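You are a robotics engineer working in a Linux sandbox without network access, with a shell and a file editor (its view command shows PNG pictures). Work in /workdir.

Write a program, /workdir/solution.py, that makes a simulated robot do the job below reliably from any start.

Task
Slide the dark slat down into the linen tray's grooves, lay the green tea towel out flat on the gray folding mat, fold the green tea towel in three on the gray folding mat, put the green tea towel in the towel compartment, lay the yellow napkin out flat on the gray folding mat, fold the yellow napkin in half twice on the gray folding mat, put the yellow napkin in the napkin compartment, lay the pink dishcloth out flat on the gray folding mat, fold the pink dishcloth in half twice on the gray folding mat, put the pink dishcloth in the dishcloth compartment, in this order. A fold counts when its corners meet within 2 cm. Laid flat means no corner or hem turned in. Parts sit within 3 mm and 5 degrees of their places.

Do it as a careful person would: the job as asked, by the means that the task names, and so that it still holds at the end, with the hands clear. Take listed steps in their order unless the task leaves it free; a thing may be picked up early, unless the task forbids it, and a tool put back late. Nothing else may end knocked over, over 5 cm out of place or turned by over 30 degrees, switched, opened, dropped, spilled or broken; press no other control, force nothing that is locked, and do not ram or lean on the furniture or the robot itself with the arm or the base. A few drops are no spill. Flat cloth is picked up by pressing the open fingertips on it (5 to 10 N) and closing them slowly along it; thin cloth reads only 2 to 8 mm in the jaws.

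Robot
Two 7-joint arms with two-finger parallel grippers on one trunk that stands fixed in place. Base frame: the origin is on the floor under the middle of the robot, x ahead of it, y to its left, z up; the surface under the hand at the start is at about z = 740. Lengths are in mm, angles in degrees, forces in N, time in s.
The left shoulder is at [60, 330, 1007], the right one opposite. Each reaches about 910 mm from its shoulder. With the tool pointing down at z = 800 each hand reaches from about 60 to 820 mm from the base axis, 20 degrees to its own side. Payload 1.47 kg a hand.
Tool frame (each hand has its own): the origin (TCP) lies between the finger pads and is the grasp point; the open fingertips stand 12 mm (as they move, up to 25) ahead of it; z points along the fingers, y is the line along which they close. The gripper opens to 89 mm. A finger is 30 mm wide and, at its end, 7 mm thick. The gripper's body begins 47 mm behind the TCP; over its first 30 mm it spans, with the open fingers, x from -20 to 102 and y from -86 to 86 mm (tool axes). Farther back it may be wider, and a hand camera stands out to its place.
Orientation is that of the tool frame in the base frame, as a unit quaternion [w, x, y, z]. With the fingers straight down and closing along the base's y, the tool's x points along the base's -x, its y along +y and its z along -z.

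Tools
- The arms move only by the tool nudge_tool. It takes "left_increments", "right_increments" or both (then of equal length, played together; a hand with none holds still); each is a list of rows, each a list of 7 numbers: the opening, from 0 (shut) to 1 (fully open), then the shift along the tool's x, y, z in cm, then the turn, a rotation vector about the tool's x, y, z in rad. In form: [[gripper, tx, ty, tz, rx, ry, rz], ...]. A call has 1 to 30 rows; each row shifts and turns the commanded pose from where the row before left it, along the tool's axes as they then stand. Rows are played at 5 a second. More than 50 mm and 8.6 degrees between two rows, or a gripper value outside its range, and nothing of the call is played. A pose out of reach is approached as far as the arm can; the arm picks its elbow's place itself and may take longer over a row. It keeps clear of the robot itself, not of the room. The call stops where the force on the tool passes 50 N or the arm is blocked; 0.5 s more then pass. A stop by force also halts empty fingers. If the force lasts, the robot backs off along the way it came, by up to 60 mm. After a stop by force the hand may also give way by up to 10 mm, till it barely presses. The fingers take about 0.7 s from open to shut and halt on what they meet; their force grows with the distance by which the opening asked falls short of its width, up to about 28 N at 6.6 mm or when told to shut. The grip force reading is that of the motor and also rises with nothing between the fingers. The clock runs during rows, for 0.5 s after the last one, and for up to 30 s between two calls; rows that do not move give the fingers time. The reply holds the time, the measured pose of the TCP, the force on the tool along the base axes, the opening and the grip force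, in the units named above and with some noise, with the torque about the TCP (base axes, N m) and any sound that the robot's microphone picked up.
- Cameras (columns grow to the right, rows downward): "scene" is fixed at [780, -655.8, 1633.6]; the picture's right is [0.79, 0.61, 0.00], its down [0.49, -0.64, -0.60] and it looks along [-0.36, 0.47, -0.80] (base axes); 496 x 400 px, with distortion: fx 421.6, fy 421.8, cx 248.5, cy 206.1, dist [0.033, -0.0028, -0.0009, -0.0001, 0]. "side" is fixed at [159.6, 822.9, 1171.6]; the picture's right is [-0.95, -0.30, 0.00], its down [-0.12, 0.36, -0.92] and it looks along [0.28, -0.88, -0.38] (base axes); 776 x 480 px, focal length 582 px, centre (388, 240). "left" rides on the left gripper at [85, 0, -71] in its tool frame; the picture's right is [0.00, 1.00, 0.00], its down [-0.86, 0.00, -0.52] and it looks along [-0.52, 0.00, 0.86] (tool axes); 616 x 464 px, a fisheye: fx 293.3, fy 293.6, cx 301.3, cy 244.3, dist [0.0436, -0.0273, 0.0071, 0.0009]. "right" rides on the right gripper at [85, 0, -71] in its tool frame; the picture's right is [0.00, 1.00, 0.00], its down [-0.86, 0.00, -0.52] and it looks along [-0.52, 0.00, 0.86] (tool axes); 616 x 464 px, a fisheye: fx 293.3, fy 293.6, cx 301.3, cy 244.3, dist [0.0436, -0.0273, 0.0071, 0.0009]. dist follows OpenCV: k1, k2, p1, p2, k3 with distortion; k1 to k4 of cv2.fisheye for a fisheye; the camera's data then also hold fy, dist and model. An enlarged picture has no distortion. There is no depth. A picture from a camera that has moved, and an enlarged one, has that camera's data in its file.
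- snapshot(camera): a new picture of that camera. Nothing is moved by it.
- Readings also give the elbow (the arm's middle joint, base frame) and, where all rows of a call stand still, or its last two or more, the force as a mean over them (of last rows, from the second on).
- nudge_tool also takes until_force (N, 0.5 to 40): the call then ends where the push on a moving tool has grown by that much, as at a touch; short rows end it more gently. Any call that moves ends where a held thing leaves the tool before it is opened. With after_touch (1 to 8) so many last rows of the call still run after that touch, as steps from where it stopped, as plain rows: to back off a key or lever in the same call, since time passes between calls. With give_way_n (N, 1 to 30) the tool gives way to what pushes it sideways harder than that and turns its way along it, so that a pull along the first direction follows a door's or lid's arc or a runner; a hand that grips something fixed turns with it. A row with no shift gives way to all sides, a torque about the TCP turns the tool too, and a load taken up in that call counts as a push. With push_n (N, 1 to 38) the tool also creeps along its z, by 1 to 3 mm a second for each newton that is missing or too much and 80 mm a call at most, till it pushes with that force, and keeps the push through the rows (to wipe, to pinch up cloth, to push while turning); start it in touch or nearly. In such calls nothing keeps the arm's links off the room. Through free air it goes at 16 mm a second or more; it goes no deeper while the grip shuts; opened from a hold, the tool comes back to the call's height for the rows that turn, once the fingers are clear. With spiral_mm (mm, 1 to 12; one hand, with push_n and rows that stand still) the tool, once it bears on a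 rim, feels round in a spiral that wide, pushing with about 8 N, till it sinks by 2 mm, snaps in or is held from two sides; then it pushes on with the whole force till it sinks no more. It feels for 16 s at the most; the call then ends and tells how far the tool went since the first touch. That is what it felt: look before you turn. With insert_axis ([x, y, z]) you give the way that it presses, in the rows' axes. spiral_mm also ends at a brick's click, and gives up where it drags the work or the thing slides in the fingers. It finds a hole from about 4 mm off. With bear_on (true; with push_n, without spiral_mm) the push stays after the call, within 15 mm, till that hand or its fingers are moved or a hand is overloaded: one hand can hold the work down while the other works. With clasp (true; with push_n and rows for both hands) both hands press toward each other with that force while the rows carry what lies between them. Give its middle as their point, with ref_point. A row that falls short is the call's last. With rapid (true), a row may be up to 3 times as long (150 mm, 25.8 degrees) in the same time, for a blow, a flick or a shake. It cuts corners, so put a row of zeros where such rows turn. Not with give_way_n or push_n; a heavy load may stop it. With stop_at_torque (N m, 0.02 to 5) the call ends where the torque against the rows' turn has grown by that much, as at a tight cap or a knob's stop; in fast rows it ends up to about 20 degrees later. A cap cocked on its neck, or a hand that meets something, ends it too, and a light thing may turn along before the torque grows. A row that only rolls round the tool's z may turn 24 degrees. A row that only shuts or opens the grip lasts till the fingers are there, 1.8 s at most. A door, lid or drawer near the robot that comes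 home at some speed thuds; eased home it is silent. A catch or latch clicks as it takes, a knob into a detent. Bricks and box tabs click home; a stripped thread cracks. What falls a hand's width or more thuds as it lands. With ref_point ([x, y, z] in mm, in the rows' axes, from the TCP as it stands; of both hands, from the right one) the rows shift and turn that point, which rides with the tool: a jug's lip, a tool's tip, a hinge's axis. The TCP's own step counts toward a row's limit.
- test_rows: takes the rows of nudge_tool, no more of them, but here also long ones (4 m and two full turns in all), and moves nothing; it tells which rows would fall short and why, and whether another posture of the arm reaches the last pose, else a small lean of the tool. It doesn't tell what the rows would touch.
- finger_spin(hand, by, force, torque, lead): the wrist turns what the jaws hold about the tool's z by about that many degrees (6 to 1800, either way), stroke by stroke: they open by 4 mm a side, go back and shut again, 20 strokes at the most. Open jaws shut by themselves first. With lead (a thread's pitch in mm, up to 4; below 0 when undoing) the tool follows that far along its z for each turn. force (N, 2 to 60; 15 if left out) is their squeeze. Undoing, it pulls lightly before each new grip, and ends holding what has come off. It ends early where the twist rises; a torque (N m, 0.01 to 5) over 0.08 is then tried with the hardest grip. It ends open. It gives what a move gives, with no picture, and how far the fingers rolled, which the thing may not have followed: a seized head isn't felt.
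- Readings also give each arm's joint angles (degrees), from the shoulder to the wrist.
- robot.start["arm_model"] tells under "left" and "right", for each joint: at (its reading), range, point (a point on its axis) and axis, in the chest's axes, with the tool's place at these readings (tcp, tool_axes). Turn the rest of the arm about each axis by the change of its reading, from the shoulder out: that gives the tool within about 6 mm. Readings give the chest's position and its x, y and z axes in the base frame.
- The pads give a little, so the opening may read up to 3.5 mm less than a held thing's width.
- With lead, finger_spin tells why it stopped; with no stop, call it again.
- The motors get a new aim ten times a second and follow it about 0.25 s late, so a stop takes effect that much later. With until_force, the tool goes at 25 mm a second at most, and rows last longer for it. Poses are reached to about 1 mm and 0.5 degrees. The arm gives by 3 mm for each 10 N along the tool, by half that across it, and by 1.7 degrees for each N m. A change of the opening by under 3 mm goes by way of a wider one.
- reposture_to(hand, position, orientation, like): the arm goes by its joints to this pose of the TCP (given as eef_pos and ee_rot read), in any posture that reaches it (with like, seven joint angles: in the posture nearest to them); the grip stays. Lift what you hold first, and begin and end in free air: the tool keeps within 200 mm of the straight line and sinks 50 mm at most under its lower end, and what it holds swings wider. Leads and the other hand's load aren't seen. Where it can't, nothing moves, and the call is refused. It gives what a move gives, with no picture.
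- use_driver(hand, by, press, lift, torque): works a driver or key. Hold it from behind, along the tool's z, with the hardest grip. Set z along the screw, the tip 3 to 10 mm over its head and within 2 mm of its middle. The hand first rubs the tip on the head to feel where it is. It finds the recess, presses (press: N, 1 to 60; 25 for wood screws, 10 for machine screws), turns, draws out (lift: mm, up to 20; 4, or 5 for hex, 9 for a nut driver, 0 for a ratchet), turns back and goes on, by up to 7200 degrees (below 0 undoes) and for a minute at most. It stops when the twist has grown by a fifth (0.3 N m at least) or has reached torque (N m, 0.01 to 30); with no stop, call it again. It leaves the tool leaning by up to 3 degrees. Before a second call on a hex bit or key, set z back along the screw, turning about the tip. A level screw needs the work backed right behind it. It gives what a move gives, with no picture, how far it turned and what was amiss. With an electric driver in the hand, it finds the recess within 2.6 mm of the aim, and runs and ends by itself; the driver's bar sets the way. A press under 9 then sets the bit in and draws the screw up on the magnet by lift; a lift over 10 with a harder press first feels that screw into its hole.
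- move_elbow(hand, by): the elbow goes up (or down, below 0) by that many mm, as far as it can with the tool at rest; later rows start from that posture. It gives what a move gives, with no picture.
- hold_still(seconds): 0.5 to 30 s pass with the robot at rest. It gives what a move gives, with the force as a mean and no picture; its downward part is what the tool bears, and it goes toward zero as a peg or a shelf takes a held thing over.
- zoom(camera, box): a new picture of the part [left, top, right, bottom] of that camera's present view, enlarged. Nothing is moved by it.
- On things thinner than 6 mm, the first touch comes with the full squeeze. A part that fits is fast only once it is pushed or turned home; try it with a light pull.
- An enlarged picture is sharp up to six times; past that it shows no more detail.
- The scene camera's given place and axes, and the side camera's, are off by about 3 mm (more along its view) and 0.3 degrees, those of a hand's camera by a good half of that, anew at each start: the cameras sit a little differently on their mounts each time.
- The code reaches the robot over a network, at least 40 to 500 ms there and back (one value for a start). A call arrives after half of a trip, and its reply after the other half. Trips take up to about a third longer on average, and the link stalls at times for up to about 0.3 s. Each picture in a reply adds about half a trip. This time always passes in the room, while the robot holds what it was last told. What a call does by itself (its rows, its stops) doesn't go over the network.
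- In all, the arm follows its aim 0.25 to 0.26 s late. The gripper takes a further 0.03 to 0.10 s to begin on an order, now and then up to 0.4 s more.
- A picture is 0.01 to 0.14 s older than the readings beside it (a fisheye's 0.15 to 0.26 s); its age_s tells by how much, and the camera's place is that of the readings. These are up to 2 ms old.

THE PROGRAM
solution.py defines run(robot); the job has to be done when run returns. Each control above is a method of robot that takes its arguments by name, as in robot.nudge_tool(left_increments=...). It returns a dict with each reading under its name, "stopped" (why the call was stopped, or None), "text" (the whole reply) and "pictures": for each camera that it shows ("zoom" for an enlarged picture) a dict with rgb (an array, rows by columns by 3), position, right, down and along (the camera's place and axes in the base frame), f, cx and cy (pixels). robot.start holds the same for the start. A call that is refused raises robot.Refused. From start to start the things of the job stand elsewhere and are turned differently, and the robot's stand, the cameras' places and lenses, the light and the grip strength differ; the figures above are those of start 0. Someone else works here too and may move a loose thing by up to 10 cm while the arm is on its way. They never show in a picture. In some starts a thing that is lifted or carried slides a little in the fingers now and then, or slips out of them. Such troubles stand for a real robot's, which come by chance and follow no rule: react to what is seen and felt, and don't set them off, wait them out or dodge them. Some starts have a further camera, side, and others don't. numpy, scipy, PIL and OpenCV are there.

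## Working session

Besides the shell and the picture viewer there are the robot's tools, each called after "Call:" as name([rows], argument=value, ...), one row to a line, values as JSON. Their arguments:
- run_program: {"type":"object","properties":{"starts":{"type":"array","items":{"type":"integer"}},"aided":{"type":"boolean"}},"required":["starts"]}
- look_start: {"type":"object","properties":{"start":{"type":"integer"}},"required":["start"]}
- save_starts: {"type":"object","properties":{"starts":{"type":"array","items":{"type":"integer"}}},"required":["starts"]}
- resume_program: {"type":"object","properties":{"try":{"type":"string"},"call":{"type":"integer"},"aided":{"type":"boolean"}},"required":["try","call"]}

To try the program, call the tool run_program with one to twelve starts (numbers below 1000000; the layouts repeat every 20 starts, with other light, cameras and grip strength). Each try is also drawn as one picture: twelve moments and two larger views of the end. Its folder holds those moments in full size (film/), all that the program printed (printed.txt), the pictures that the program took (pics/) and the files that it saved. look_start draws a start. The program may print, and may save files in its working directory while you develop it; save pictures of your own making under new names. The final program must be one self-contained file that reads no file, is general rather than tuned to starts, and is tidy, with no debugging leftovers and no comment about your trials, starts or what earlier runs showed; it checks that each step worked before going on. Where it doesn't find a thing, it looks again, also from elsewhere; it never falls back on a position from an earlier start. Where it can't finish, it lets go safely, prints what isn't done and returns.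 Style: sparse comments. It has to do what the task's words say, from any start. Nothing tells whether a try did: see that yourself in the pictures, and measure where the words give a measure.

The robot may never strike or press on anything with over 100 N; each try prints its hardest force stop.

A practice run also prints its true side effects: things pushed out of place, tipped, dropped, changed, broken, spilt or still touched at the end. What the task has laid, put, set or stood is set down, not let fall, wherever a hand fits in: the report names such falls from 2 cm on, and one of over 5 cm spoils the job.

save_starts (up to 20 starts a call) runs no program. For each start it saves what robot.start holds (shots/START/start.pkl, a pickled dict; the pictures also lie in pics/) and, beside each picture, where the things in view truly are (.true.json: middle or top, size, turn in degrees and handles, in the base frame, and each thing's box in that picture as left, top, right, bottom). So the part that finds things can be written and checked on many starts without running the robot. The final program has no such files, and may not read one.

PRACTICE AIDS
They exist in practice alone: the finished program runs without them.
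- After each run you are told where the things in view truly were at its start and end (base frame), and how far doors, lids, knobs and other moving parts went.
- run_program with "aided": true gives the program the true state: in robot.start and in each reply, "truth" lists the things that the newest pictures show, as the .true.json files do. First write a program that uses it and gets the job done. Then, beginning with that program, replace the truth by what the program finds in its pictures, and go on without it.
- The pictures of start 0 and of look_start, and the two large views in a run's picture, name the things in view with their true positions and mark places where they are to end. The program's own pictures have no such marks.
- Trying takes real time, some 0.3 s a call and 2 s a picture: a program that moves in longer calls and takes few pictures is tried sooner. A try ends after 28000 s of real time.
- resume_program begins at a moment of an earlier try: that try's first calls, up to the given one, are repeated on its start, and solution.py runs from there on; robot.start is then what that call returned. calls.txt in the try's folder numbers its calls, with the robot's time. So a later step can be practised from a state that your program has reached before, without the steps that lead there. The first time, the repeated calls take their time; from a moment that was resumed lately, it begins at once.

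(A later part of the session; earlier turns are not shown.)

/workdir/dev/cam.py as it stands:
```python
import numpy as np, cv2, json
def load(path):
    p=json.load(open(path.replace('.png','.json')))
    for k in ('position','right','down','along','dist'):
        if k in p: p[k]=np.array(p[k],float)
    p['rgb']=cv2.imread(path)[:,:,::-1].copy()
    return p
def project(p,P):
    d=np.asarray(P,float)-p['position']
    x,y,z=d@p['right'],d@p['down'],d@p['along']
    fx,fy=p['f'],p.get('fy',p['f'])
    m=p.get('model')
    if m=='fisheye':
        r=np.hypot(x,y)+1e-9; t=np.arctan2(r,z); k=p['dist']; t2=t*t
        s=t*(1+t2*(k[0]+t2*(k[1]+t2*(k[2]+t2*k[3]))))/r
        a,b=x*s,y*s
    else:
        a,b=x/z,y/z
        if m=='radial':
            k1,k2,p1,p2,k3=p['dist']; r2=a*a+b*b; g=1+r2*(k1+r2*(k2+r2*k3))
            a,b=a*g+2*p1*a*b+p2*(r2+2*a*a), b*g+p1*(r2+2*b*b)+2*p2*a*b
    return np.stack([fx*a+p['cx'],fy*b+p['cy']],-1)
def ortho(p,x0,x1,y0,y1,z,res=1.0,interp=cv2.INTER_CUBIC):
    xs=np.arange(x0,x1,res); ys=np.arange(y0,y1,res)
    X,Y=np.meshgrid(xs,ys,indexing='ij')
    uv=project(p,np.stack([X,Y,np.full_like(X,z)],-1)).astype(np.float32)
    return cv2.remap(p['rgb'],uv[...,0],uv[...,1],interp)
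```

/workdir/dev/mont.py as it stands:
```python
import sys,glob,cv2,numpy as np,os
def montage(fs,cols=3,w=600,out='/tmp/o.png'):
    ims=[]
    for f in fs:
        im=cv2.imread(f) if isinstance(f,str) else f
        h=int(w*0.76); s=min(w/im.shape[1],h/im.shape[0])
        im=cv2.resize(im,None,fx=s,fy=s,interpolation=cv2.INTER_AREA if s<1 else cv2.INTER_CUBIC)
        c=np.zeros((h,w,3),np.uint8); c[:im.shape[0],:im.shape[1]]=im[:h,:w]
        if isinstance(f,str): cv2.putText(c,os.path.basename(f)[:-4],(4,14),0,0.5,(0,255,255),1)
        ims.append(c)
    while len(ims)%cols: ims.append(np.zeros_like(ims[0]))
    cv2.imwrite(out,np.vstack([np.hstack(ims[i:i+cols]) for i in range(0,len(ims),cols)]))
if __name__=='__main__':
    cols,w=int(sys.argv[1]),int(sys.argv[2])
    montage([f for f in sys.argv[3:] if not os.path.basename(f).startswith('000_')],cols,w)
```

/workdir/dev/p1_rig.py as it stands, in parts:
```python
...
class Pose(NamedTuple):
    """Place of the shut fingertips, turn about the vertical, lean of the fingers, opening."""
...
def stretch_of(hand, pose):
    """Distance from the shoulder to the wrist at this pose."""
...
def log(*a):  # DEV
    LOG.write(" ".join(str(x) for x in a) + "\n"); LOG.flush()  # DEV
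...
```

```bash
cd /workdir; for s in 38 42; do grep -A22 -E "^SAVE [0-9]+ edge" runs/016_start$s/log.txt | cut -c1-200; done; ls runs/016_start38 runs/016_start42 | grep near; ls dev
```

```text
SAVE 12 edge 44
  343.5 n5 r [298, 86, 833, -272, 4, 0, 50] err [0.4, -1.9, -0.6, 0.1] F [-0.6, 1.2, 0.8] w 49.4 q [86, 10, -25, 126, 0, 44, 153] 
  345.4 n7 r [298, 86, 743, -272, 4, 0, 50] err [-1.2, 2.1, 0.4, 0.3] F [-1.4, -3.6, 8.2] w 49.8 q [85, 22, -23, 128, 10, 30, 147] 
PRESS [('right', np.float64(8.2))]
  347.4 n7 r [324, 86, 745, -272, 4, 0, 0] err [-2.3, 3.6, 0.7, 0.3] F [-2.5, -0.8, 6.3] w 10.2 q [82, 24, -22, 125, 10, 32, 144] 
PINCH [('right', 10.2)]
  349.2 n6 r [470, 82, 946, -272, 0, 0, 0] err [-0.8, 2.5, -2.5, 0.2] F [-0.5, -0.4, 0.2] w 9.0 q [66, 24, -26, 87, 11, 71, 130] 
  353.0 n16 r [661, -141, 1045, -180, 2, 1, 0] err [-1.6, 3.3, -4.5, 0.0] F [0.0, -0.5, -1.1] w 3.2 q [27, 34, -17, 55, 10, 90, 13] 
  357.0 n17 r [662, -410, 756, -180, 0, 0, 0] err [-1.7, 4.5, -3.1, -0.1] F [0.2, 0.6, 0.2] w 3.2 q [9, 41, -20, 93, 17, 49, -18] 
  358.4 n4 r [662, -410, 748, -180, 0, 0, 0] err [0.7, 3.8, 1.2, -0.1] F [-0.5, 0.7, 6.6] w 3.2 q [9, 42, -20, 93, 17, 48, -18] 
  360.9 n9 r [662, -433, 827, -180, 0, 0, 44] err [-1.2, 3.4, -4.1, 0.1] F [0.1, 0.0, 0.2] w 43.6 q [8, 36, -23, 90, 15, 57, -19] 
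  362.5 n5 r [591, -317, 1040, -180, 12, 0, 89] err [-2.0, 2.3, -2.9, 0.0] F [0.6, -0.1, 0.5] w 88.6 q [24, -1, -22, 106, -1, 63, 2] | l [400, 290, 980, 180, 0, 0, 24] err [-1.0, 0.7, 0.2, -0.1] F [-0
LOOK green area 43900.0 True [142. 321. 243. 179.] misfit 46.5 [ 664. -305.] yaw 9
TRAY [-3.4  5.3] 0.0 0.75
STATE green None 362
SAVE 13 drag
  364.5 n4 r [611, -416, 837, -218, 0, 0, 36] err [1.5, 1.5, -4.2, -0.0] F [-0.2, 0.4, 0.7] w 35.9 q [16, 26, -28, 104, 15, 53, 19] 
  366.5 n7 r [611, -416, 746, -218, 0, 0, 36] err [2.3, 1.9, 1.6, -0.0] F [-3.2, 0.5, 8.9] w 36.5 q [13, 35, -24, 106, 20, 43, 16] 
PRESS [('right', np.float64(8.9))]
  368.4 n6 r [610, -415, 747, -218, 0, 0, 0] err [3.0, 0.8, 1.7, -0.0] F [0.7, -1.3, 4.3] w 1.0 q [13, 34, -24, 107, 20, 42, 16] 
PINCH [('right', 1.0)]
  370.5 n7 r [611, -416, 1041, -218, 0, 0, 0] err [2.0, 2.6, -1.7, 0.1] F [-0.6, -0.3, 1.6] w 1.0 q [14, 18, -28, 80, 9, 84, 23] 
  372.5 n3 l [400, 440, 980, 180, 0, 0, 24] err [-1.9, 0.0, 0.6, 0.0] F [0.8, -0.3, -0.4] w 24.3 q [-7, -24, -9, 134, -4, 70, -14] 
SAVE 12 edge 36
  398.1 n5 r [293, 80, 834, -270, 4, 0, 42] err [-1.1, -3.0, 0.9, 0.2] F [-0.2, 0.7, 0.3] w 42.4 q [92, 8, -31, 128, 0, 43, 152] 
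  400.1 n7 r [293, 80, 744, -270, 4, 0, 42] err [-1.2, -3.6, 0.8, 0.3] F [0.7, -1.1, 2.0] w 42.4 q [90, 21, -28, 131, 11, 29, 144] 
  401.4 n3 r [293, 80, 742, -270, 4, 0, 42] err [-1.6, -3.5, 2.5, 0.3] F [0.2, -0.1, 3.5] w 42.4 q [90, 21, -28, 131, 11, 29, 144] 
PRESS [('right', np.float64(3.5))]
  403.4 n7 r [316, 80, 742, -270, 4, 0, 0] err [-2.8, -1.2, 3.8, 0.3] F [-1.6, 0.9, 10.2] w 4.3 q [87, 22, -27, 129, 12, 29, 141] 
PINCH [('right', 4.3)]
  405.4 n6 r [471, 80, 952, -270, 0, 0, 0] err [-3.0, -0.8, -1.9, 0.2] F [0.5, 0.8, -0.5] w 4.3 q [70, 24, -31, 88, 12, 72, 127] 
  409.3 n16 r [652, -139, 1052, -180, 0, 0, 0] err [-0.7, -2.0, 0.1, 0.3] F [-0.3, 0.0, -0.8] w 3.4 q [30, 36, -24, 50, 14, 96, 12] 
  413.5 n18 r [652, -416, 756, -180, 0, 0, 0] err [0.7, -4.3, 3.3, 0.3] F [-0.2, 0.5, -0.1] w 3.4 q [12, 40, -24, 95, 21, 49, -22] 
  415.0 n4 r [652, -416, 748, -180, 0, 0, 0] err [2.2, -4.1, 7.3, 0.2] F [-1.1, -0.4, 7.2] w 3.4 q [12, 41, -24, 95, 21, 48, -22] 
  418.2 n9 r [651, -435, 828, -180, 0, 0, 36] err [3.0, -4.1, 1.5, 0.3] F [0.8, 0.0, 0.0] w 36.3 q [12, 35, -28, 91, 19, 58, -22] 
  419.8 n5 r [582, -315, 1040, -180, 12, 0, 89] err [-1.3, -3.9, 1.9, 0.2] F [-0.8, 0.4, 0.0] w 88.9 q [30, -3, -28, 108, -2, 63, 3] | l [400, 290, 980, 180, 0, 0, 24] err [1.0, -0.2, 0.3, -0.1] F [-0
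LOOK green area 36635.0 True [108. 330. 198. 234.] misfit 26.2 [ 665. -297.] yaw -12
TRAY [1.2 0.4] 0.2 0.78
STATE green None 420
SAVE 13 drag
  422.6 n4 r [675, -416, 837, -138, 0, 0, 36] err [-1.0, 1.0, 1.6, -0.1] F [0.1, 0.7, 0.1] w 36.1 q [9, 37, -23, 85, 15, 61, -59] 
  424.7 n7 r [675, -416, 746, -138, 0, 0, 36] err [-0.7, -1.1, 3.2, -0.1] F [-0.2, -0.1, 2.8] w 36.2 q [9, 45, -21, 88, 19, 51, -61] 
PRESS [('right', np.float64(2.8))]
  427.0 n6 r [674, -417, 745, -138, 0, 0, 0] err [0.1, -1.9, 5.0, 0.1] F [0.7, 0.1, 3.3] w 9.9 q [9, 44, -21, 89, 19, 50, -62] 
PINCH [('right', 9.9)]
  429.0 n7 r [675, -416, 1041, -138, 0, 0, 0] err [-3.0, -0.5, 4.3, 0.1] F [0.3, 1.0, -1.3] w 9.2 q [6, 35, -25, 54, 14, 94, -56] 
near12_fold.jpg
near12_fold.jpg
base.py
build.sh
cam.py
corners.py
e1.py
e2.py
e3.py
e4.py
e5.py
e6.py
e7.py
e8.py
job5.py
lib.py
mock.py
mont.py
p1_rig.py
p2_see.py
p3_hold.py
p4_bench.py
p5_slat.py
p6_fingers.py
p7_cloth.py
p8_run.py
qs.py
t.py
tops.py
```

```bash
cd /workdir; python3 - <<'E'
exec(open('/workdir/dev/lib.py').read())
import re
X=[]
for f in glob.glob('runs/016_start*/log.txt'):
    for l in open(f):
        if 'STOP' in l: continue
        for m in re.finditer(r'([lr]) (\[[^\]]*\]) err (\[[^\]]*\]) F \S+ \S+ \S+ w \S+ q (\[[^\]]*\])',l):
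            h={'l':'left','r':'right'}[m[1]]; p=Pose(*eval(m[2])); q=eval(m[4]); e=eval(m[3])
            if np.abs(e).max()<6: X.append((stretch_of(h,p),q[3],q[2],q[5]))
X=np.array(X)
for a in range(190,330,10):
    s=X[(X[:,0]>=a)&(X[:,0]<a+10)]
    if len(s): print(a,len(s),np.percentile(s[:,1],[0,50,100]))
E
```

```text
200 278 [160. 166. 167.]
210 318 [159. 164. 167.]
220 73 [157. 162. 164.]
230 105 [156. 161. 162.]
240 80 [155. 159. 161.]
250 56 [152. 157. 159.]
260 65 [149. 155. 157.]
270 39 [146. 153. 156.]
280 43 [147. 151. 153.]
290 45 [143. 148. 150.]
300 48 [142. 147. 149.]
310 57 [142. 145. 147.]
320 37 [138. 143. 145.]
```

```bash
cd /workdir; python3 dev/mont.py 3 620 runs/016_start38/near12_fold.jpg runs/016_start38/top12.jpg runs/016_start38/top13.jpg runs/016_start42/near12_fold.jpg runs/016_start42/top12.jpg runs/016_start42/top13.jpg
```

```text
(no output)
```

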